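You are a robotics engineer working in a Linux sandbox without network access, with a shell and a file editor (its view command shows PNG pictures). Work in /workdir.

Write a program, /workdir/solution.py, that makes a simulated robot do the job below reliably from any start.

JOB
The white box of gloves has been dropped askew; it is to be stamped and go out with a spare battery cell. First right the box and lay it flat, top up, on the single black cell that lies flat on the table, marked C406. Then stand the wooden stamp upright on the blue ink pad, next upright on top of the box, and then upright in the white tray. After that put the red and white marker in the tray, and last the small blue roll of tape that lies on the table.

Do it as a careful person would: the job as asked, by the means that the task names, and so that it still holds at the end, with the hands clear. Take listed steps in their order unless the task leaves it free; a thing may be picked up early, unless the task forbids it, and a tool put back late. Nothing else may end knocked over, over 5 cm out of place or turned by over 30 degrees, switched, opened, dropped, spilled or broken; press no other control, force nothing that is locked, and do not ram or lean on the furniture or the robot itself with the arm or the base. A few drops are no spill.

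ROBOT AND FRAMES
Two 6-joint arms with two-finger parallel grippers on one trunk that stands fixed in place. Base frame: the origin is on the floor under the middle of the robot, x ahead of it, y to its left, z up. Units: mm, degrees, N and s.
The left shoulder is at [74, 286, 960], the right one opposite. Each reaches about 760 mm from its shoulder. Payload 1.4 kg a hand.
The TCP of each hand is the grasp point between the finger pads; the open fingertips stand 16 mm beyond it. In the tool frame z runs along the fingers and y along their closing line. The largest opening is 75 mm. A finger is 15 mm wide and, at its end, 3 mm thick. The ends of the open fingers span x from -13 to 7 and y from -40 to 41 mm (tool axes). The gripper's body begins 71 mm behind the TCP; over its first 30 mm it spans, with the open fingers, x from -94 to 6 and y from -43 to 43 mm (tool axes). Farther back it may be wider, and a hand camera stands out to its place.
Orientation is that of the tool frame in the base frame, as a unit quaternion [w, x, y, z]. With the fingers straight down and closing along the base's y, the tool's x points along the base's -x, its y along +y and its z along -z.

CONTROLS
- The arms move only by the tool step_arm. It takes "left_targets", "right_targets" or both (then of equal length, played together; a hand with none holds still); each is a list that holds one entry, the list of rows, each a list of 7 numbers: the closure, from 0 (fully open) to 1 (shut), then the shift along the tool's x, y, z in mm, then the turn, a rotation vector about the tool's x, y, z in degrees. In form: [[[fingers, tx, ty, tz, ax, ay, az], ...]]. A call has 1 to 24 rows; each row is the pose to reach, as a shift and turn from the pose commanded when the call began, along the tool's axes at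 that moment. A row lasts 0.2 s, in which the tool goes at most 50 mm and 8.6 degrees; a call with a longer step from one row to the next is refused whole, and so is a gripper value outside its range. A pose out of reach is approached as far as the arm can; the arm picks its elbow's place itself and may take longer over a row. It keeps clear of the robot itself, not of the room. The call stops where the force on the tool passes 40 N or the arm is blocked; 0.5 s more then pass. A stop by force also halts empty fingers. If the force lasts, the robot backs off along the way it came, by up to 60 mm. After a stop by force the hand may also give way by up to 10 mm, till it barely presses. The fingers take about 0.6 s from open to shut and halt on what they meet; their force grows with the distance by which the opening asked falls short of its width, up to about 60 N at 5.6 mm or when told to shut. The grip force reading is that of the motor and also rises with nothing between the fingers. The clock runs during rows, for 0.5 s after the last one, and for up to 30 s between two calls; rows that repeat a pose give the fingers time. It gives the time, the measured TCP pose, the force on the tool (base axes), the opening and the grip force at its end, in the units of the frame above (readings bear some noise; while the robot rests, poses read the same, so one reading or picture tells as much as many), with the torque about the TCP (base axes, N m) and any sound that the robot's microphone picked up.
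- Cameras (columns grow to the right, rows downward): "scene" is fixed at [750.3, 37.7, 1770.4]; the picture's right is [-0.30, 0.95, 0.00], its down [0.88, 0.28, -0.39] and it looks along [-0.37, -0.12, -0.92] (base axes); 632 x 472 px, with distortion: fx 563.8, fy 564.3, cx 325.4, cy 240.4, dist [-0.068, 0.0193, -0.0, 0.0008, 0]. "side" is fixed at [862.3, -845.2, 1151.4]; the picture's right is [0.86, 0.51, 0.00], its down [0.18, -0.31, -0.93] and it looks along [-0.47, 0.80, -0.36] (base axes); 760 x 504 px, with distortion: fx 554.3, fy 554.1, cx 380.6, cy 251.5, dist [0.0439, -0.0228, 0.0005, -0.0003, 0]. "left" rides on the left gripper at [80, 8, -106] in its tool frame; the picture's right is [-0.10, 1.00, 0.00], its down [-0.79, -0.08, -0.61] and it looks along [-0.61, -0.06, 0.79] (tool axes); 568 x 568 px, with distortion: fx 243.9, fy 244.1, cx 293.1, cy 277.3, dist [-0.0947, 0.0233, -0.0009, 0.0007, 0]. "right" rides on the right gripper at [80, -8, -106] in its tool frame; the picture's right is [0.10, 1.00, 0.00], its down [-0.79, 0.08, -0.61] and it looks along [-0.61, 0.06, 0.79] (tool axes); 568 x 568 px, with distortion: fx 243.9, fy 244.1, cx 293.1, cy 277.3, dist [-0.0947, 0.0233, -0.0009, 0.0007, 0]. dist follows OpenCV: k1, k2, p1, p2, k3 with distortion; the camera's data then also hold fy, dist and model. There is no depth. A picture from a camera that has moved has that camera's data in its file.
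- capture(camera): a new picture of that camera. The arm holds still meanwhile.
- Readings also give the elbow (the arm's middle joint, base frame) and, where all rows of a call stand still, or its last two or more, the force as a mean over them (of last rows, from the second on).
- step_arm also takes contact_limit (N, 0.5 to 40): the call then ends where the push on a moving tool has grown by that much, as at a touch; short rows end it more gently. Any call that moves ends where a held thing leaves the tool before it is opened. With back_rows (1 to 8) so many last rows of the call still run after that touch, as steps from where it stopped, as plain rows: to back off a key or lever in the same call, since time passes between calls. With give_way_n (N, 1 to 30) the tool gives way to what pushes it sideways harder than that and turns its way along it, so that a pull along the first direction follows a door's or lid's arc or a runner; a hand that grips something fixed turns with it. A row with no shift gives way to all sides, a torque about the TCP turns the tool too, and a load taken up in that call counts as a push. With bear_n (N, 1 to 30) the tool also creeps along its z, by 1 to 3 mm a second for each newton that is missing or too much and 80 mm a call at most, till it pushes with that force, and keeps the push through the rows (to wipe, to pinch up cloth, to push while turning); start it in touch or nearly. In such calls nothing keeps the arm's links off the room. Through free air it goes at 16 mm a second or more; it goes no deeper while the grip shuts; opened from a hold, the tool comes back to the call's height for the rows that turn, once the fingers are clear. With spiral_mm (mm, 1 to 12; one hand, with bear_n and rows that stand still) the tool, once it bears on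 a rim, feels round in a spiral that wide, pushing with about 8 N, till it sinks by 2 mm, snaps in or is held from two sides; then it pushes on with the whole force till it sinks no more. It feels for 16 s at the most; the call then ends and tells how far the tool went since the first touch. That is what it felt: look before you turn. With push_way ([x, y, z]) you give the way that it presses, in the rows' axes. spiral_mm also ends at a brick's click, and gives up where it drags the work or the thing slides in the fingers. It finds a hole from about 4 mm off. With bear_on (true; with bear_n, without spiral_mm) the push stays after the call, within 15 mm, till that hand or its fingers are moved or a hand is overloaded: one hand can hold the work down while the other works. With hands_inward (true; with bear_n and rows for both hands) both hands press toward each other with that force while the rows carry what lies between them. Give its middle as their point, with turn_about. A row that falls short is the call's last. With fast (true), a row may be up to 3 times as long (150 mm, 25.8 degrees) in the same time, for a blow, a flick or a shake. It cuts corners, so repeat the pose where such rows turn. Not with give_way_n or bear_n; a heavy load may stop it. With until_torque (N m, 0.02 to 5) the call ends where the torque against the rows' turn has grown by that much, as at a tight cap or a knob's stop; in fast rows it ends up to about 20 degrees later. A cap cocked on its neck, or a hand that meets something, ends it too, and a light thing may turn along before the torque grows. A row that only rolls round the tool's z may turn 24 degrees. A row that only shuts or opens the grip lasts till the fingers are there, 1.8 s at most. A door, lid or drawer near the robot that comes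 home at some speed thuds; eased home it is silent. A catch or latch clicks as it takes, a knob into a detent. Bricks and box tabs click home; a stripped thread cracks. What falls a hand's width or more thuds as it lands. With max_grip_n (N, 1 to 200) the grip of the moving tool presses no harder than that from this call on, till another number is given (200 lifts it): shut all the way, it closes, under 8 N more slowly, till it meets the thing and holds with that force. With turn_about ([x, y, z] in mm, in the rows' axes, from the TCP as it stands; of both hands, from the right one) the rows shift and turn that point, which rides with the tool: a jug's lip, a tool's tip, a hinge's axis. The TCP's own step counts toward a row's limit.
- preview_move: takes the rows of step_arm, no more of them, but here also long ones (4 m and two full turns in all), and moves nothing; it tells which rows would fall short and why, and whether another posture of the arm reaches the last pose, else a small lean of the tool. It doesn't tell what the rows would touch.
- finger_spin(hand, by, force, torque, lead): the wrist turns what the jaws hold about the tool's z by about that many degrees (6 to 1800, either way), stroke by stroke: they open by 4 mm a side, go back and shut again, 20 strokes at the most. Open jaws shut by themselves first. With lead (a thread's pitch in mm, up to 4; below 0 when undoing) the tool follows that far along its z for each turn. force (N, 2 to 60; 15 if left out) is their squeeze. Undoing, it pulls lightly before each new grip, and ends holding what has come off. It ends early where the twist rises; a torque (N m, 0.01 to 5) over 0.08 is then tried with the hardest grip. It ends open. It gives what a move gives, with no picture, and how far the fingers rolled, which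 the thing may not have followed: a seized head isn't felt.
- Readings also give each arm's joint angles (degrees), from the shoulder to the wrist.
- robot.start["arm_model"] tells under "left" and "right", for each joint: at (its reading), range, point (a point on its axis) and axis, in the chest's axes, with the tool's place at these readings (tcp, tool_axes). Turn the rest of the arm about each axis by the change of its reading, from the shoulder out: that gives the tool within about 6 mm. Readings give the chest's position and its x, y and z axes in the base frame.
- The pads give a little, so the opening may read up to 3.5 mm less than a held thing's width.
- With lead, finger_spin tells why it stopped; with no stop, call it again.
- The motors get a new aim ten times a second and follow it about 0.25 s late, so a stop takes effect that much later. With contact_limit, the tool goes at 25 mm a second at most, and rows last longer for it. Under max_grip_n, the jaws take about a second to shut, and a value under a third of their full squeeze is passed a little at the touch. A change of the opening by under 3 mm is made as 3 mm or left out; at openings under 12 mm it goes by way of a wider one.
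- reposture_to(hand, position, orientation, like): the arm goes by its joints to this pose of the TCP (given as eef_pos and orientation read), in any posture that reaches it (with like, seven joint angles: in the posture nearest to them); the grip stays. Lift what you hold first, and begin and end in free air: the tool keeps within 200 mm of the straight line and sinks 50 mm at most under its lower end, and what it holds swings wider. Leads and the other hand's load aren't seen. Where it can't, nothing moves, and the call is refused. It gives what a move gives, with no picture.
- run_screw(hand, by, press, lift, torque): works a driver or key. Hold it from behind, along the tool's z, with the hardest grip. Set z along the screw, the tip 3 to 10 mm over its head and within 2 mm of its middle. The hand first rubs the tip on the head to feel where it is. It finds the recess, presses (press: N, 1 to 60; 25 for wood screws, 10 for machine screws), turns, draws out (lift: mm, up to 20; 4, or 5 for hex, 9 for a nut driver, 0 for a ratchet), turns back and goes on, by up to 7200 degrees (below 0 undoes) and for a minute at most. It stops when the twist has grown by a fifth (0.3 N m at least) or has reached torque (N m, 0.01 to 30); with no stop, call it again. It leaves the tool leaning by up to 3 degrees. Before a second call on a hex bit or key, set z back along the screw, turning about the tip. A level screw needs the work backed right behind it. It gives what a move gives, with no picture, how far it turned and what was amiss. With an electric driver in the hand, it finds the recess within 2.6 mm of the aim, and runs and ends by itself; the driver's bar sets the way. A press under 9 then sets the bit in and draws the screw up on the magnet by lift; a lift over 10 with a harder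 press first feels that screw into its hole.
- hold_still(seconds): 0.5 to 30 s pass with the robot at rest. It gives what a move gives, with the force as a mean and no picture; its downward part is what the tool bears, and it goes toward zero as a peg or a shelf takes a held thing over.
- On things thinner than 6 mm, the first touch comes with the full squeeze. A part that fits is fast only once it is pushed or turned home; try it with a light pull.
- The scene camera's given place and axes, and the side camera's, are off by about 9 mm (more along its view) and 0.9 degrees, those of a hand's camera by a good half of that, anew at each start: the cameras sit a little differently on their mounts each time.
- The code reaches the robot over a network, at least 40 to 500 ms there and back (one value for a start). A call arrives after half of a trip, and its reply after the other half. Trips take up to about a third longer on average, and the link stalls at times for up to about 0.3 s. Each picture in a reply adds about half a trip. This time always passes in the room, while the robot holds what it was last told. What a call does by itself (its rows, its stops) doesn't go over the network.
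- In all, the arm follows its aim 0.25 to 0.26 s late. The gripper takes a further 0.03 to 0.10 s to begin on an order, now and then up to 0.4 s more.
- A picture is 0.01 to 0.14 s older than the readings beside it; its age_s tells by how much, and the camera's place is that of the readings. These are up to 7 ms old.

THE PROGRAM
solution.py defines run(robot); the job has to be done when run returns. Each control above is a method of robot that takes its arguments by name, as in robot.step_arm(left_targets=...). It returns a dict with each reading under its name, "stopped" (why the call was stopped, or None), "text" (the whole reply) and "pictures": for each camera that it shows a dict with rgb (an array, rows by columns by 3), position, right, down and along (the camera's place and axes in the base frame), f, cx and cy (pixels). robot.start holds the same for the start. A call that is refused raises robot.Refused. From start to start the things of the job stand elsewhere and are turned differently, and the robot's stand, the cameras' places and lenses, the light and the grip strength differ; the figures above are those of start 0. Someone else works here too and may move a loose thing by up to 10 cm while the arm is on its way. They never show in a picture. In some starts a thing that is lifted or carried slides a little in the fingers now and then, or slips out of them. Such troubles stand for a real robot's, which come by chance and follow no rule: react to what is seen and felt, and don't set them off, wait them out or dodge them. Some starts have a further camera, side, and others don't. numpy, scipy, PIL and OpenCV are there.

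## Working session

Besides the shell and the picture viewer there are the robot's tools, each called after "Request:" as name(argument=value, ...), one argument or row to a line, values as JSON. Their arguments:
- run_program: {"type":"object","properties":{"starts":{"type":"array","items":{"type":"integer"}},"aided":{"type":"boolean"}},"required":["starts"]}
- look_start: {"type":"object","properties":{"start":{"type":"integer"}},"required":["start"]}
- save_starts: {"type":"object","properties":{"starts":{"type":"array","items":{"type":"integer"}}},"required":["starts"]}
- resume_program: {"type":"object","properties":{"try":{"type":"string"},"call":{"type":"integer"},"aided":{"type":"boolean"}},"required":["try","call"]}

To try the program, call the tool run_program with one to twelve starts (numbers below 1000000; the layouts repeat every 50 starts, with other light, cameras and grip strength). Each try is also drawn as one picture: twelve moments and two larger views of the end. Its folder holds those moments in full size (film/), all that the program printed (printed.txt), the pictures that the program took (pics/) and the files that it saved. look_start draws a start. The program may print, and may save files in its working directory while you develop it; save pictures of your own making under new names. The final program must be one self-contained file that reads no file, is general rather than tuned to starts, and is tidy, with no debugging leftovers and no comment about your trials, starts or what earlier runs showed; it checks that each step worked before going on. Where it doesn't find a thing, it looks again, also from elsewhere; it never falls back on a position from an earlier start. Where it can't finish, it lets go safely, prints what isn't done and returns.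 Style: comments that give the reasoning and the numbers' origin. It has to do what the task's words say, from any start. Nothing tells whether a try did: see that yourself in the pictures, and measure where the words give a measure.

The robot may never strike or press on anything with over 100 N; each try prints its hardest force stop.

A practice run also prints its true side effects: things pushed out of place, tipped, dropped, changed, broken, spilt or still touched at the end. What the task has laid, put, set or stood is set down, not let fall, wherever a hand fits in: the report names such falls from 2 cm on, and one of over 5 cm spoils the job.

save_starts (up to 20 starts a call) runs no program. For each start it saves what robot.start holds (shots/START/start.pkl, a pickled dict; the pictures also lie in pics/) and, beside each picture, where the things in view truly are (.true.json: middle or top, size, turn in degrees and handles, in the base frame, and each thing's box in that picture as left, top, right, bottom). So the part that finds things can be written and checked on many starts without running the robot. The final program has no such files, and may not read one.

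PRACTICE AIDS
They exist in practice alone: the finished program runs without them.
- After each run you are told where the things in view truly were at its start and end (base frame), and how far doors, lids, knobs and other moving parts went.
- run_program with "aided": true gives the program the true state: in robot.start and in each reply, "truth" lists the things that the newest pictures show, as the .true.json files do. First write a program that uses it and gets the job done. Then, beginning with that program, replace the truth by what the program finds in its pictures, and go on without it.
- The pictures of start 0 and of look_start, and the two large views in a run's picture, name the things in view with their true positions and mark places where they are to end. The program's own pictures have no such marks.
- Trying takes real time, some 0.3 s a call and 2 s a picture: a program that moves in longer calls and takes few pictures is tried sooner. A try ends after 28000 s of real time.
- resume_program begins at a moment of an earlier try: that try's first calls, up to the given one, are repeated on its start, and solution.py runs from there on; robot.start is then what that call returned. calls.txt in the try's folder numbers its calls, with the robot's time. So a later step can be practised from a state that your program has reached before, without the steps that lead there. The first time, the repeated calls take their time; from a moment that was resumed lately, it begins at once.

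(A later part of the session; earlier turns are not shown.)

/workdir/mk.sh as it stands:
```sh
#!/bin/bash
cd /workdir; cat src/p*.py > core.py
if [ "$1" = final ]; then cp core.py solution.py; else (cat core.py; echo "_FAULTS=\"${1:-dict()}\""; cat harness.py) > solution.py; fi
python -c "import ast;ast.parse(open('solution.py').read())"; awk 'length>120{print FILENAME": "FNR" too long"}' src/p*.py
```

```bash
cd /workdir; cat src/p3_plan.py
```

```text
# ---------------------------------------------------------------- keeping clear

# The robot's shelf, its mast and the feet of its arms, as the fixed cameras show them.
TRUNK = [Solid(cuboid((-60, 180), (-400, 400), (853, 893))), Solid(cuboid((-45, 45), (-45, 45), (893, 1600)))]
TRUNK += [Solid(lathe([(-67, 45), (45, 45)], 8) + arm_base(side)) for side in (-1, 1)]
FINGERTIP = np.array([6.5, 0, 16.5])
TOO_RISKY = 4       # about 2 mm of overlap at the fingertips, to which the soft arm gives way


class Room:
    """What one arm has to keep clear of, as the world is known now; the other arm is parked aside."""

    def __init__(self, world, hand, handled=None, carried=False):
        self.world, self.hand, self.side = world, hand, SIDE[hand]
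        solids = {name: SHAPES[name].solids for name in world.lying() if not (carried and name == handled)}
        if handled == 'box' and 'tray' in solids:
            # Level fingers could pass its thin walls unnoticed, between the points that stand for them.
            solids['tray'] = [Solid(SHAPES['tray'].corners)]
        # The stamp topples and the marker rolls at a touch, and the cell would hold up the finger under the box.
        margins = {'stamp': 10, 'marker': 4, 'cell': 2, handled: 0}
        self.obstacles = [(world.pose(name), solids[name], margins.get(name, 0)) for name in solids]
        self.obstacles += [(np.eye(4), [solid], 0) for solid in TRUNK]
        if 'console' in world.anchor:
            self.obstacles += [(world.pose('console'), [solid], 0) for solid in FIXTURE]

    def risk(self, points, radii, error):
        """For each set of balls: every obstacle adds 1 if they touch it, and e times less for each
        `error` of room that is left."""
        sets, spots = points.shape[:-1], np.ascontiguousarray(points.reshape(-1, 3).T, 'f4')
        radii, error = (np.broadcast_to(np.float32(a), sets).ravel() for a in (radii, error))
        worst = [((spots[2] - TABLE_Z - radii) / error).reshape(sets).min(-1)]
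        for T, solids, margin in self.obstacles:
            corners, into = np.vstack([solid.corners for solid in solids]).astype('f4'), inverse(T).astype('f4')
            local = into[:3, :3] @ spots + into[:3, 3:]
            # The gap to a box around all its solids is good enough for what is far from it.
            gap = np.maximum(corners.min(0)[:, None] - local, local - corners.max(0)[:, None]).max(0)
            close = np.flatnonzero(gap < radii + margin + 6 * error)
            gap[close] = np.min([(solid.planes[:, :3] @ local[:, close] + solid.planes[:, 3:]).max(0)
                                 for solid in solids], 0)
            worst.append(((gap - radii - margin) / error).reshape(sets).min(-1))
        return np.exp(-np.maximum(worst, -8)).sum(0)

    def arm_risk(self, q, opening, load=np.empty((0, 3)), slack=0):
        """The risk at joint readings q, with a load given by points in the tool's frame."""
        q = q + self.world.part((self.hand, 'joints'), None)
        T = forward(self.side, q)[0]
        finger = FINGER_POINTS + opening / 2 * Y
        points = np.vstack([finger, finger * [1, -1, 1], load])
        centres, radii = arm_balls(self.side, q)
        centres, radii = centres[..., :-3, :], np.r_[np.zeros(len(points)), radii[:-3]]    # not those at the shoulder
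        points = np.concatenate([carry(T, points), centres], -2)
        # After a close look the fingertips are good to 1.5 mm, and the hand's attitude to 1.2 degrees.
        away = length(points - carry(T, FINGERTIP[None]))[0]
        error = 1.5 + slack + .02 * np.minimum(away, 250)
        return self.risk(points + self.world.part((self.hand, 'base'), None), radii, error)

    def reach_cost(self, poses):
        """Joint readings for stances, and what it costs that they are near the joints' limits or near a
        pose that has gone wrong."""
        q = self.world.reading_for(self.hand, poses)
        room = joint_room(q).min(-1)
        cost = np.where(room > 1.5, 3 * np.exp(-np.maximum(room, 0) / 4), np.inf)
        for T in (T for hand, T in self.world.troubles if hand == self.hand):
            cost += 4 * np.exp(-length(carry(poses[:, 0] - T, np.array([FINGERTIP, (-94, 0, -70)]))).max(-1) / 20)
        return q, cost

    def touch_cost(self, q, opening, slack=0):
        """For sets of joint readings: 4 for the worst risk of 1."""
        risk = self.arm_risk(q.reshape(-1, 6), opening, slack=slack).reshape(q.shape[:-1]).max(-1)
        return np.where(risk < TOO_RISKY, 4 * risk, np.inf)

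    def route(self, start, goal, opening, load=np.empty((0, 3))):
        """Joint readings to pass on the way to the goal, joined by straight lines in joint space;
        None if every way tried runs into something."""
        def leg_cost(a, b):
            travel = joint_travel(self.side, a, b)
            steps = np.linspace(a, b, int(travel / 15) + 2)
            # On its way the arm strays a few millimetres more than where it is watched.
            risk = self.arm_risk(steps, opening, load, slack=2.5)
            return np.inf if risk.max() > limit else travel * (1 / 300 + risk.mean() / 4)

        limit = max(1, 1.2 * self.arm_risk(np.array([start, goal]), opening, load, slack=2.5).max())
        ups, downs = ([(above, leg_cost(q, above))
                       for above in [q] + [raised(self.side, q, height) for height in (30, 70, 130, 200)]]
                      for q in (start, goal))
        ways = [(up + leg_cost(a, b) + down, [a, b]) for i, (a, up) in enumerate(ups)
                for j, (b, down) in enumerate(downs) if up + down < np.inf and (abs(i - j) < 2 or i * j == 0)]
        if not any(cost < np.inf for cost, _ in ways) and not len(load):
            middle = np.array([0., 10, 85, 75, 90, 0])      # high and close to the robot, fingers down
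            ways = [(up + leg_cost(a, middle) + leg_cost(middle, b) + down, [a, middle, b])
                    for a, up in ups for b, down in downs if up + down < np.inf]
        cost, stops = min(ways, key=lambda way: way[0], default=(np.inf, None))
        if cost == np.inf:
            return None
        return [q for q in stops if q is not start and q is not goal] + [goal]


def joint_travel(side, a, b):
    """About how far the hand goes between two sets of joint angles; a degree of turn counts as 4 mm."""
    T = forward(side, np.linspace(a, b, 7))[0]
    cosine = (np.einsum('nij,nij->n', T[1:, :3, :3], T[:-1, :3, :3]) - 1) / 2
    return 6 * max(length(np.diff(T[:, :3, 3], axis=0)).max(), 4 * np.degrees(np.arccos(min(cosine.min(), 1))))


# ---------------------------------------------------------------- grasps and set-downs

HOVER = 55 * Z      # high enough for the open fingers to pass over what they are to take


class Grasps:
    """Ways to take a thing, as arrays with one entry for each.

    hold: the tool's pose in the thing's frame.
    way_out: the shift in the thing's frame that frees the fingers; None if they leave upward.
    """

    def __init__(self, hold, cost, width, opening, way_out=None):
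        self.hold, self.cost, self.width, self.opening, self.way_out = hold, cost, width, opening, way_out

    def stand_off(self, T, index):
        """The shift that frees the fingers from the thing at T."""
        if self.way_out is None:
            return HOVER + 0 * T[..., :3, 3]
        return (T[..., :3, :3] @ self.way_out[index][..., None])[..., 0]


def _from_above(middle, headings, tilts, contacts, width, opening):
    """Grasps with a level closing line, about which the fingers lean; leaning is what lengthens the reach.
    contacts: where the thing's middle may lie between the pads, the better place first."""
    a, tilt, k = grid(headings, tilts, range(len(contacts))).T
    hold = shift(middle) @ turn(Z, a) @ turn(Y, 90 - tilt) @ AHEAD @ shift(-np.array(contacts)[k.astype(int)])
    return Grasps(hold, (tilt / 65) ** 2 + 2 * k, width, opening)


def _pinches():
    """Only the box's 66 mm of height fit between the fingers, so it is pinched by top and bottom,
    with level fingers, somewhere along an edge that stands free."""
    holds, ways, pitches = [], [], []
    for facing, half_length, half_width in ((0, 107, 61), (90, 61, 107), (180, 107, 61), (270, 61, 107)):
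        across = half_width - np.r_[8, 14, 20, 28:half_width:16]
        u, depth, skew, roll, pitch = grid(np.r_[across, -across], (17, 21, 26, 34), range(-60, 61, 10), (-90, 90),
                                           (0, 3, 6)).T
        tip = turn(Z, facing) @ shift(np.c_[depth - half_length, u, 0 * u + 33]) @ turn(Z, skew)
        # Pitching down a little keeps the wrist off the table; the pads' friction holds the box at that angle.
        holds.append(tip @ shift(-10 * X) @ turn(Y, pitch) @ shift(10 * X) @ turn(X, roll) @ AHEAD @ shift(-FINGERTIP))
        ways.append(-(depth[:, None] + 14) * turn(Z, facing)[:3, 0])
        pitches.append(pitch)
    hold, way_out, pitch = (np.concatenate(a) for a in (holds, ways, pitches))
    # The box's 4 N pry the jaws apart the harder, the shorter the pads' hold is along the lever.
    pad = grid(np.arange(-34, 8, 3), [0], np.arange(-26, 17, 3))
    pad = carry(hold, pad[pad[:, 0] > np.interp(-pad[:, 2], -FINGER[:, 0], FINGER[:, 1])])[..., :2]
    inside = (abs(pad) < (105, 59)).all(-1)
    middle = (pad * inside[..., None]).sum(1) / np.maximum(inside.sum(1), 1)[:, None]
    along = np.einsum('npk,nk->np', pad - middle[:, None], unit(middle))
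    extent = np.sqrt(12 * (along ** 2 * inside).sum(1) / np.maximum(inside.sum(1), 1))
    prying = 4 * length(middle) / np.maximum(extent, 1)
    freed = ~(abs(pad + way_out[:, None, :2]) < (115, 69)).all(-1).any(-1)
    keep = freed & (prying < 36)        # the grip has about 60 N
    return Grasps(hold[keep], ((prying / 24) ** 3 + (pitch / 8) ** 2)[keep], 66, 75, way_out[keep])


# The marker, the tape and a fallen stamp are so low that only the fingers' tips get below their middle.
GRASPS = {'box': _pinches(),
          'stamp': _from_above(62 * Z, range(0, 360, 15), (-55, -48, -20, 0, 15, 30, 40, 50, 60, 68, 75),
                               [(-3, 0, -2), (1, 0, 7)], 31, 56),
          'marker': _from_above(9 * Z, (0, 180), range(-40, 61, 5), [(3.5, 0, 10)], 17, 42),
          'tape': _from_above(10.5 * Z, range(0, 360, 10), (0, 10, 20, 30, 38, 46, 54), [(3, 0, 10)], 62, 75)}


# Where things go in the tray, in the order in which they come: spots as (to the left, away from the robot),
# and the room wanted around them.  The marker lies aslant, so that the left arm can lean along it.
BERTHS = {'stamp': ([(-62, -28)], 0), 'marker': (np.linspace((35, -50), (-50, 50), 9), 18), 'tape': ([(52, 22)], 40)}


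def set_downs(world, name, goal):
    """Poses in which the thing may end, in the goal's frame, and what each costs."""
    if goal == 'cell':
        # The box's middle stays at least 28 mm inside the cell's edges.
        spots = grid(range(-36, 37, 6), range(-30, 31, 6), range(0, 360, 10))
        x, y, a = spots[length(spots[:, :2]) < 39].T
        cost = (x ** 2 + y ** 2) / 18 ** 2 + np.sqrt(abs(np.sin(np.radians(a))))     # squarely on it is tidiest
    elif goal == 'pad':
        # Turned by 20 degrees, the stamp's 62 x 32 mm still fit on the 96 x 58 mm of ink.
        x, y, a = grid((-10, 0, 10), [0], (-20, -10, 0, 10, 20, 160, 170, 180, 190, 200)).T
        cost = (x / 20) ** 2 + (np.sin(np.radians(a)) / .5) ** 2
    elif goal == 'box':
        x, y, a = grid(range(-45, 46, 15), range(-24, 25, 12), range(0, 360, 15)).T
        cost = (x / 40) ** 2 + (y / 25) ** 2
    elif goal == 'free spot':
        x, y, a = grid((-15, 0, 15), (-15, 0, 15), range(0, 360, 15)).T
        cost = (x ** 2 + y ** 2) / 20 ** 2
    else:
        x, y, a = grid(range(-72, 73, 8), range(-48, 49, 8), range(0, 360, 15)).T
        T = world.pose('tray')
        berths = {key: np.array(spots) * np.sign([T[1, 0], T[0, 1]]) for key, (spots, _) in BERTHS.items()}
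        cost = (length(np.c_[x, y] - berths[name].mean(0)) / 30) ** 2
        points = carry(shift(np.c_[x, y, 0 * x]) @ turn(Z, a), surface(name))[..., :2]
        for later in list(BERTHS)[list(BERTHS).index(name) + 1:]:
            gap = length(points[:, :, None] - berths[later]).min((1, 2)) - BERTHS[later][1]
            cost += 3 * np.exp(-np.maximum(gap, -6) / 6)
        keep = (cost < 14) & (abs(points) < (91, 66)).all((1, 2))
        x, y, a, cost = x[keep], y[keep], a[keep], cost[keep]
    return shift(np.c_[x, y, 0 * x + rest_height(name, goal)]) @ turn(Z, a), cost


def surface(name):
    """Some 80 points that stand for a thing while it is carried."""
    edges = SHAPES[name].edges
    return edges[::len(edges) // 80 + 1, :3]


def stance(T, stand_off):
    """The poses that the tool passes around a grasp or a set-down at T."""
    return np.stack([T, shift(stand_off / 2) @ T, shift(stand_off) @ T, shift(HOVER) @ T], -3)


def strain_cost(side, q, hold):
    """The box's weight keeps the TCP under its aim.  Friction adds some 12 mm to that, and an arm that
    rests 80 mm off its aim counts as blocked.  That aim, too, should lie within the joints' limits."""
    aim = q - bending(side, q, hold)
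    sunk = length((forward(side, aim)[0] - forward(side, q)[0])[..., :3, 3])
    return np.exp((sunk - 60) / 5) + np.maximum(-joint_room(aim), 0) / 2


def best_pairs(world, hand, name, goal, index, hold, cost):
    """Pairs these grasps (by their index in GRASPS, hold and cost) with set-downs.  Gives the best few as
    (cost, position in index, set-down in the goal's frame)."""
    grasps, room = GRASPS[name], Room(world, hand, name, carried=True)
    local, end_cost = set_downs(world, name, goal)
    ends = world.pose(goal) @ local
    # The thing's lowest 9 mm are left out, as it is meant to touch its support.
    body = np.maximum(surface(name), [-np.inf, -np.inf, 9])
    end_cost = end_cost + 5 * np.minimum(room.risk(carry(ends, body), 0, 2.5), 8)
    total = (cost[:, None] + end_cost).ravel()
    starts = world.reading_for(hand, world.pose(name) @ hold)
    order, found = np.argsort(total), []
    for batch in np.array_split(order, len(order) // 4000 + 1):
        # What follows only adds to the costs, so it ends once no pair can beat the best.
        bound = min([pair[0] for pair in found], default=np.inf)
        if total[batch[0]] > bound:
            break
        g, e = np.divmod(batch, len(ends))
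        q, extra = room.reach_cost(stance(ends[e] @ hold[g], grasps.stand_off(ends[e], index[g])))
        so_far = total[batch] + extra + (abs(q[:, 0] - starts[g]).max(-1) / (70 if name == 'box' else 200)) ** 2
        if name == 'box':
            so_far += strain_cost(SIDE[hand], q[:, -1], hold[g])
        keep = np.argsort(so_far)[:min(500, (so_far < bound).sum())]
        if len(keep):
            # Under the box the hand comes down up to 4 mm beside its aim.
            costs = so_far[keep] + room.touch_cost(q[keep], grasps.opening, slack=1.5 * (name == 'box'))
            found += [(c, g[k], local[e[k]]) for c, k in zip(costs, keep) if c < np.inf]
    return sorted(found, key=lambda pair: pair[0])[:40]


def best_landing(world, hand, name, goal, index, hold):
    """The best set-down for a thing that is held like this, or None.  If it has slid in the fingers, the
    hand may not fit in with the thing level; it then lands on one edge, tipped about the closing line."""
    angles, corners = np.arange(-20, 21, 5), SHAPES[name].corners
    tipped = turn(hold[:3, 1], angles)
    tipped[:, 2, 3] = corners[:, 2].min() - carry(tipped, corners)[..., 2].min(1)
    pairs = best_pairs(world, hand, name, goal, np.full(len(angles), index), tipped @ hold, (angles / 3) ** 2)
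    return next((end @ tipped[k] for _, k, end in pairs), None)


def pick_costs(world, hand, name, index):
    """What it costs to take the thing, as it lies now, with each of these grasps."""
    grasps, room, T = GRASPS[name], Room(world, hand, name), world.pose(name)
    poses = stance(T @ grasps.hold[index], grasps.stand_off(T, index))
    q, cost = room.reach_cost(poses)
    keep = np.flatnonzero(cost < np.inf)
    for batch in np.array_split(keep, len(keep) // 500 + 1) if len(keep) else ():
        cost[batch] += room.touch_cost(q[batch, :3], grasps.opening)
        if name == 'box':
            cost[batch] += strain_cost(SIDE[hand], q[batch, -1], grasps.hold[index[batch]])
    return cost + grasps.cost[index]


def plan(world, name, goal):
    """The best way to bring the thing to its goal, as (cost, hand, index of the grasp, set-down), or None."""
    grasps, options = GRASPS[name], []
    for hand in SIDE:
        cost = pick_costs(world, hand, name, np.arange(len(grasps.cost)))
        index = np.argsort(cost)[:min(200, (cost < np.inf).sum())]
        if len(index):
            options += [(c, hand, index[k], end)
                        for c, k, end in best_pairs(world, hand, name, goal, index, grasps.hold[index], cost[index])]
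    for option in sorted(options, key=lambda option: option[0])[:12]:
        _, hand, k, end = option
        start, stop = (world.reading_for(hand, shift(HOVER) @ T @ grasps.hold[k])
                       for T in (world.pose(name), world.pose(goal) @ end))
        load = carry(inverse(grasps.hold[k]), surface(name))
        if Room(world, hand, name, carried=True).route(start, stop, grasps.width, load):
            return option
    return None


def swept_by(world, option):
    """Points that the arm and the box take up in this way of moving the box."""
    _, hand, k, end = option
    grasps, ends = GRASPS['box'], np.array([world.pose('box'), world.pose('cell') @ end])
    tools = stance(ends @ grasps.hold[k], grasps.stand_off(ends, k))
    parts = (arm_balls(SIDE[hand], world.reading_for(hand, tools))[0], carry(tools, FINGER_POINTS),
             carry(ends, surface('box')))
    return np.vstack([part.reshape(-1, 3) for part in parts])


def in_the_way(world, option):
    """The small thing that makes moving the box much riskier than it need be, and the points from
    which to keep it; None if there is none."""
    state, present = world.saved(), [name for name in SMALL if name in world.anchor]
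    world.anchor = {name: T for name, T in world.anchor.items() if name not in present}
    bare = plan(world, 'box', 'cell')
    world.restore(state)
    if bare is None or not present or option and option[0] < bare[0] + 3:
        return None
    swept = swept_by(world, bare)
    return min(present, key=lambda name: length(carry(world.pose(name), surface(name))[:, None] - swept).min()), swept


def free_spot(world, name, avoid=np.empty((0, 3))):
    """A place for the thing with room around it, near the middle of where both hands reach."""
    spots = grid(range(300, 521, 10), range(-300, 301, 10), [TABLE_Z + 40])
    # Between the things that are on it, there surely is table.
    sides = ConvexHull([world.pose(other)[:2, 3] for other in world.anchor]).equations
    outside = np.maximum((spots[:, :2] @ sides[:, :2].T + sides[:, 2]).max(1), 0)
    points = np.vstack([avoid] + [carry(world.pose(other), np.vstack([SHAPES[other].corners, surface(other)]))
                                  for other in world.lying() if other != name])
    room = np.array([length(points - spot).min() for spot in spots])
    cost = outside / 5 + np.exp((130 - room) / 25) + (length(spots[:, :2] - [400, 0]) / 200) ** 2
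    cost[world.floor_under('stamp', spots[:, :2]) > TABLE_Z] = np.inf
    return shift(spots[cost.argmin()] - 40 * Z)
```

```bash
cd /workdir; cat src/p4_act.py
```

```text
# ---------------------------------------------------------------- moving

class Hitch(Exception):
    """A step can't go on as planned; the text tells why."""


EMPTY = 5       # an opening under this means that the fingers have shut on nothing


class Arm:
    """Drives one arm.  step_arm's rows start from the pose last commanded, which is kept as `aim`."""

    def __init__(self, robot, world, hand):
        self.robot, self.world, self.hand, self.side = robot, world, hand, SIDE[hand]
        self.aim = tool_pose(hand, robot.start)
        self.closure = 0.
        # The soft joints are aimed beyond where they are to rest: by `drag` against friction, by the bending
        # that the box makes while the arm is `bearing` it, and by `sag`, which is learnt from what is left.
        self.sag, self.empty_sag, self.drag = np.zeros((3, 6))
        self.bearing = False
        self.grasp = None       # the index of the grasp with which it holds a thing
        self.way_back = None    # while the hand is down among things: the joint readings that free it

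    def send(self, poses):
        for first in range(0, len(poses), 24):
            steps = inverse(self.aim) @ poses[first:first + 24]
            turns = Rotation.from_matrix(steps[:, :3, :3]).as_rotvec(degrees=True)
            rows = np.c_[np.full(len(steps), self.closure), steps[:, :3, 3], turns]
            reply = self.robot.step_arm(**{self.hand + '_targets': [rows.tolist()]})
            self.world.read(reply)
            self.aim = poses[first + len(steps) - 1]
            if reply['stopped'] or 'out of reach' in reply['text']:
                self.aim_anew(reply)
                raise Hitch(f'the {self.hand} arm fell short ({reply["stopped"] or "out of reach"})')

    def braced(self, q):
        """The aim, as joint angles, that holds the arm at the readings q."""
        return q + self.sag - (bending(self.side, q, GRASPS['box'].hold[self.grasp]) if self.bearing else 0)

    def aim_anew(self, reply):
        """A stop makes the measured pose the commanded one.  Under the box the arm has sunk since, so
        there it takes a move to an absolute pose to know the aim again."""
        self.sag, self.drag = np.zeros((2, 6))
        self.aim = forward(self.side, self.braced(self.world.q[self.hand]))[0]
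        if self.bearing:
            orientation = np.roll(Rotation.from_matrix(self.aim[:3, :3]).as_quat(), 1)
            self.world.read(self.robot.reposture_to(
                hand=self.hand, position=self.aim[:3, 3].tolist(), orientation=orientation.tolist(),
                like=list(reply[self.hand + '_joint angles'])))

    def glide(self, q, pace):
        """Goes straight through joint space to the readings q, at `pace` mm a row.  Gives the step by
        which the tool then misses them."""
        drag = FRICTION * np.clip((q - self.world.q[self.hand]) / .2, -1, 1)
        start, self.drag = joints_for(self.side, self.aim) - self.drag + drag, drag
        start, end = np.clip([start, self.braced(q) + drag], JOINT_MIN + [1, 1, 24, 1, 1, 1], JOINT_MAX - 1)
        # The true arm falls behind its readings if a nearly straight elbow moves over 3 degrees a row.
        rows = int(max(joint_travel(self.side, start, end) / pace, abs(end - start)[2] / 3)) + 1
        # The last pose is repeated, so that the arm has settled when a picture follows.
        self.send(forward(self.side, np.vstack([np.linspace(start, end, rows + 1), end]))[0])
        return between(*forward(self.side, np.array([q, self.world.q[self.hand]]))[0])

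    def learn_sag(self, q):
        """After a move to q through free air.  Of the first 0.4 degrees missed, some are only the joints' jerks."""
        miss = q - self.world.q[self.hand]
        self.sag = np.clip(self.sag + miss - .5 * np.clip(miss, -.4, .4), -2.5, 2.5)

    def bring(self, T, within=2., pace=12, tries=3):
        """Brings the tool truly to the nearby pose T, through free air, correcting by the readings."""
        for _ in range(tries):
            q = self.world.reading_for(self.hand, T, here=True)
            miss = self.glide(q, pace)
            self.learn_sag(q)
            if length(miss[:3]) < within and length(miss[3:]) < within:
                break
        if length(miss[:3]) > 20:
            raise Hitch(f'something holds the {self.hand} arm back')

    def relax(self):
        """Aims the arm where it is, so that it neither presses nor springs when the fingers move."""
        self.glide(self.world.q[self.hand], 6)

    def touch_down(self, T):
        """Lowers the tool past T, where its load should touch, till the readings show that it is held up.
        In free air they keep within 3 mm; 7 mm of overtravel make about 3 N."""
        for depth in np.arange(7, max(T[2, 3] - TABLE_Z, 8), 6):
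            if self.glide(self.world.reading_for(self.hand, shift(-depth * Z) @ T, here=True), 4)[2] > 4:
                break
        self.relax()

    def set_fingers(self, opening):
        self.closure = 1 - opening / 75
        self.send(np.array([self.aim] * 2))

    def back_out(self):
        q, self.way_back = self.way_back, None
        if q is not None:
            self.glide(q, 8)
            self.learn_sag(q)


# ---------------------------------------------------------------- the job

STEPS = [('box', 'cell'), ('stamp', 'pad'), ('stamp', 'box'), ('stamp', 'tray'), ('marker', 'tray'), ('tape', 'tray')]
PARKED = np.array([-60., 20, 80, 80, 90, 0])      # high and out to the arm's own side, fingers down
# Joint readings from which a hand's camera overlooks the table.  They differ in every wrist joint,
# which tells these joints' errors apart.
LOOKOUTS = np.array([[5., 8, 85, 70, 90, 0], [25, 25, 78, 55, 72, -20], [35, 22, 80, 58, 112, 25]])


class Job:
    def __init__(self, robot):
        self.robot, self.world = robot, World(robot.start)
        self.arms = {hand: Arm(robot, self.world, hand) for hand in SIDE}
        self.rounds = 0         # how often the hands have looked around
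        self.unsure = True      # whether the table has to be surveyed before anything else is done
        self.dropped = set()    # things that have not been set down since they slipped out
        self.attempt = None     # (hand, tool pose) of the grasp or set-down that is under way

    # -- looking and getting about

    def look(self, camera, seek=()):
        picture = Picture(camera, self.robot.capture(camera=camera)['pictures'][camera])
        return self.world.observe(picture, seek)

    def doubted(self, names=THINGS, trust=.65):
        return [name for name in names if self.world.trust[name] < trust]

    def load(self, hand):
        """The thing in the hand, or None."""
        return next((name for name, holder in self.world.holder.items() if holder == hand), None)

    def travel(self, hand, q, name=None):
        """Takes the hand, with what it holds, to the joint readings q by a free way."""
        world, arm, load = self.world, self.arms[hand], self.load(hand)
        arm.back_out()
        points = carry(inverse(world.tool(hand)) @ world.pose(load), surface(load)) if load else np.empty((0, 3))
        stops = Room(world, hand, name).route(world.q[hand], q, world.opening[hand], points)
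        if stops is None:
            raise Hitch(f'there is no free way for the {hand} arm')
        for stop in stops:
            arm.glide(stop, 15 if load == 'box' else 28)
        arm.learn_sag(q)

    def park(self, hands=SIDE):
        for hand in hands:
            if not self.load(hand) and abs(self.world.q[hand] - PARKED).max() > 8:
                self.travel(hand, PARKED)

    def look_around(self):
        """Looks over the table with each free hand's camera, which also shows the errors of the arm's
        readings.  From the second time on it looks from other places."""
        for hand in SIDE if not any(self.world.holder.values()) else ():
            for q in LOOKOUTS + min(self.rounds, 1) * self.world.random.uniform(-1, 1, (3, 6)) * [15, 5, 0, 15, 15, 20]:
                self.travel(hand, q)
                self.look(hand, self.doubted())
            self.park()
        self.rounds += 1

    def survey(self, needed):
        """Takes stock at the start and after a hitch: what the hands still hold and where the things are."""
        world = self.world
        world.read(self.robot.hold_still(seconds=.6))       # fingers that have lost something shut in this time
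        for hand, arm in self.arms.items():
            name = self.load(hand)
            if name and world.opening[hand] < EMPTY:
                T = world.pose(name)
                world.put(name, settled(T, world.floor_under(name, T[None, :2, 3])[0]))
                world.trust[name], arm.way_back = 0, raised(arm.side, world.q[hand], 40)
                self.dropped.add(name)
            arm.bearing, arm.sag = self.load(hand) == 'box', np.zeros(6)
            arm.back_out()
        self.park()
        self.look('scene', self.doubted())
        if not self.rounds or self.doubted(needed):
            self.look_around()
        for name in self.doubted(needed, .45):
            raise Hitch(f'the {name} is nowhere to be seen')
        self.unsure = False

    # -- taking and putting

    def confirm(self, hand, name):
        if self.look(hand).get(name, 0) < .4:
            self.world.trust[name] = 0
            raise Hitch(f'the {name} is not where it was')

    def take(self, hand, name, index):
        world, arm, grasps = self.world, self.arms[hand], GRASPS[name]

        def pose(share):
            """The tool's pose at this share of the way out from the grasp."""
            T = world.pose(name)
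            return shift(share * grasps.stand_off(T, index)) @ T @ grasps.hold[index]

        def check():
            self.confirm(hand, name)
            strayed = length((pose(0) - planned)[:3, 3])
            if strayed > 25 or pick_costs(world, hand, name, np.array([index]))[0] > cost + 3:
                raise Hitch(f'things have shifted around the {name}')

        cost, planned = pick_costs(world, hand, name, np.array([index]))[0], pose(0)
        self.park([other for other in SIDE if other != hand])
        self.attempt = hand, planned
        self.travel(hand, raised(arm.side, world.reading_for(hand, pose(1.15)), 45), name)
        arm.set_fingers(grasps.opening)
        check()
        for share in (1.15, .85, .4) if name == 'box' else (.8, .35):
            arm.bring(pose(share))
            arm.way_back = world.reading_for(hand, pose(1.15), here=True)
            check()
        arm.empty_sag = arm.sag
        for _ in range(3):
            arm.bring(pose(0), pace=6, tries=2)
            arm.sag = arm.empty_sag         # what was missed here may be due to a touch
            arm.relax()
            self.look(hand)
            # Shutting the fingers centres the thing between them and squares it; the rest of the miss stays.
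            T = world.pose(name)
            miss = between(inverse(grasps.hold[index]), inverse(world.tool(hand)) @ T) * [1, 0, 1, 0, 1, 0]
            if length((inverse(pose(0)) @ world.tool(hand))[[0, 2], 3]) < 4.5:
                break
        else:
            raise Hitch(f'the fingers do not get around the {name}')
        arm.set_fingers(0)
        if not -4.5 < world.opening[hand] - grasps.width < 3:     # the pads give by up to 3.5 mm
            arm.set_fingers(grasps.opening)
            world.trust[name] = 0
            raise Hitch(f'the fingers missed the {name}')
        world.put(name, world.tool(hand) @ nudge(inverse(grasps.hold[index]), miss), GRIPPED, hand)
        arm.grasp, arm.way_back, arm.bearing = index, None, name == 'box'
        self.dropped.discard(name)
        if name == 'box':
            world.loosen((hand, 'posture'), LOADED_ERROR)
            world.loosen('tray', [3, 3, 0, 0, 0, 2])       # it may be dragged along a little
        arm.bring(shift(HOVER) @ T @ grasps.hold[index], 6, pace=8)
        self.attempt = None

    def in_hand(self, hand, name):
        """Looks at the thing in the hand, where it may have slid, and gives the tool's pose in its frame."""
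        if self.world.opening[hand] < EMPTY:
            raise Hitch(f'the {name} has slipped out')
        self.look(hand)
        return inverse(self.world.pose(name)) @ self.world.tool(hand)

    def put(self, hand, name, goal):
        """Sets the held thing down on its goal.  False if that can't be done with the hold that it has."""
        world, arm = self.world, self.arms[hand]

        def pose(height):
            return shift(height * Z) @ world.pose(goal) @ end @ hold

        start = world.q[hand]
        for approach in range(4):
            hold = self.in_hand(hand, name)
            end = best_landing(world, hand, name, goal, arm.grasp, hold)
            if end is None:
                return False
            if abs(between(world.tool(hand), pose(55))).max() < 15:
                break
            self.travel(hand, world.reading_for(hand, pose(55), here=name == 'box'), name)
            # Someone may have moved the goal meanwhile.  If the load hides it, the hand goes back to clear the view.
            unseen = all(self.look(camera).get(goal, 0) < .7 for camera in ('scene', hand))
            if unseen and approach == 0 and goal != 'free spot':
                self.travel(hand, start, name)
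                self.look('scene')
        if goal != 'free spot' and self.doubted([goal], .45):
            raise Hitch(f'the {goal} is not where it was')
        self.attempt, arm.way_back = (hand, pose(0)), world.reading_for(hand, pose(55), here=True)
        for height, within in (45, 5), (22, 3):
            arm.bring(pose(height), within, pace=8)
            seen = self.in_hand(hand, name)
            if name == 'box':       # low down, the tray's wall may hide too much of a small thing
                hold = seen
        arm.bring(pose(10), pace=8, tries=2)
        if name == 'box':
            # Aimed as if it were empty, the arm sinks under the box till the cell bears it.
            arm.bearing, arm.sag = False, arm.empty_sag
            world.fade((hand, 'posture'), POSTURE_ERROR)
            arm.glide(world.reading_for(hand, pose(-3)), 4)
            arm.relax()
        else:
            arm.touch_down(pose(0))
        self.in_hand(hand, name)
        # A good landing is within 4 mm of the expected height, but the joints may jerk the hand up as they relax.
        if abs(between(pose(0), world.tool(hand))[2]) > (8 if name in ('box', 'stamp') else 12):
            raise Hitch(f'the {name} has not come to rest on the {goal}')
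        self.let_go(hand, name, world.pose(goal)[2, 3] + rest_height(name, goal))
        self.confirm(hand, name)
        return True

    def let_go(self, hand, name, height):
        """Opens the fingers from a thing that rests at this height, and frees them."""
        world, arm, grasps = self.world, self.arms[hand], GRASPS[name]
        T = settled(world.pose(name), height)
        away = shift(1.15 * grasps.stand_off(T, arm.grasp)) @ world.tool(hand)
        arm.way_back = world.reading_for(hand, away, here=True)
        world.put(name, T, JUST_SET_DOWN)
        arm.set_fingers(grasps.opening)
        arm.back_out()

    # -- the steps

    def is_on(self, name, goal):
        world = self.world
        if world.holder.get(name) or self.doubted([name, goal], .45):
            return False
        local = inverse(world.pose(goal)) @ world.pose(name)
        half_x, half_y = {'cell': (50, 40), 'pad': (25, 16), 'box': (75, 40), 'tray': (88, 63)}[goal]
        return (abs(local[:3, 3] - rest_height(name, goal) * Z) < (half_x, half_y, 7)).all() and lean(local) < 8

    def advance(self, name, goal):
        """Moves the thing to its goal; or, where that can't be done at once, it or another to a free spot."""
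        world = self.world
        held = next(filter(None, map(self.load, SIDE)), None)
        if held is None:
            option = plan(world, name, goal)
            blocker = in_the_way(world, option) if name == 'box' else None
            if blocker or option is None and name != 'box':
                name, goal = blocker[0] if blocker else name, 'free spot'
                world.free_spot = free_spot(world, *blocker or [name])
                option = plan(world, name, goal)
            if option is None:
                world.trust[name] = 0       # it may have been mistaken for something else
                self.look_around()
                raise Hitch(f'no grasp of the {name} leads to the {goal}')
            self.take(option[1], name, option[2])
        elif held != name:
            name, goal = held, 'free spot'
        hand = world.holder[name]
        if not self.put(hand, name, goal):
            world.free_spot = free_spot(world, name)
            if name == 'box' or not self.put(hand, name, 'free spot'):
                raise Hitch(f'there is no place for the {name}')

    def carry_out(self, name, goal):
        """Brings the thing to its goal; True once it is seen there."""
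        needed = [name, goal] + ['tray'] * (name == 'box')      # the fingers have to pass close by the tray
        for _ in range(9):
            try:
                self.attempt = None
                if self.unsure or self.doubted(needed, .45):
                    self.survey(needed)
                # What has fallen into place is still taken up and set down, if it can be.
                if self.is_on(name, goal) and (name not in self.dropped or not plan(self.world, name, goal)):
                    return True
                self.advance(name, goal)
            except (Hitch, self.robot.Refused) as hitch:
                print(f'Trying again: {hitch}.')
                self.unsure = True
                if self.attempt:
                    self.world.troubles.append(self.attempt)
        return not self.unsure and self.is_on(name, goal)

    def withdraw(self):
        """Lowers what a hand still holds onto whatever is under it, lets go, and parks the arms."""
        for hand, arm in self.arms.items():
            for _ in range(3):
                try:
                    name = self.load(hand)
                    if name:
                        arm.bearing = False
                        arm.touch_down(self.world.tool(hand))
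                        self.let_go(hand, name, self.world.pose(name)[2, 3])
                    self.park([hand])
                    break
                except (Hitch, self.robot.Refused) as hitch:
                    print(f'While withdrawing: {hitch}.')


def settled(T, height):
    """The pose in which a thing comes to stand if it is let go at T, nearly upright, on a level surface."""
    return shift(np.r_[T[:2, 3], height]) @ turn(Z, heading(T))


def run(robot):
    job = Job(robot)
    # After the steps, the table is surveyed again, and each thing's last step is repeated if it no longer holds.
    last_steps = list(dict(STEPS).items())
    for done, step in enumerate(STEPS + last_steps):
        job.unsure |= done == len(STEPS)
        # The box has to lie on the cell before any later step begins.
        if not (job.carry_out(*STEPS[0]) and job.carry_out(*step)):
            for name, goal in STEPS[done:] or [step]:
                print(f'Not done: the {name} on the {goal}.')
            break
    job.withdraw()
```

```bash
cd /workdir; ./mk.sh final; wc -l solution.py; grep -n -i -E "truth|open\(|pickle|harness|_FAULTS|debug|start 0|run 0" solution.py; python -m pyflakes solution.py 2>&1 | head; cp solution.py final_candidate_1.py
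```

```text
1581 solution.py
python3.13: No module named pyflakes
```

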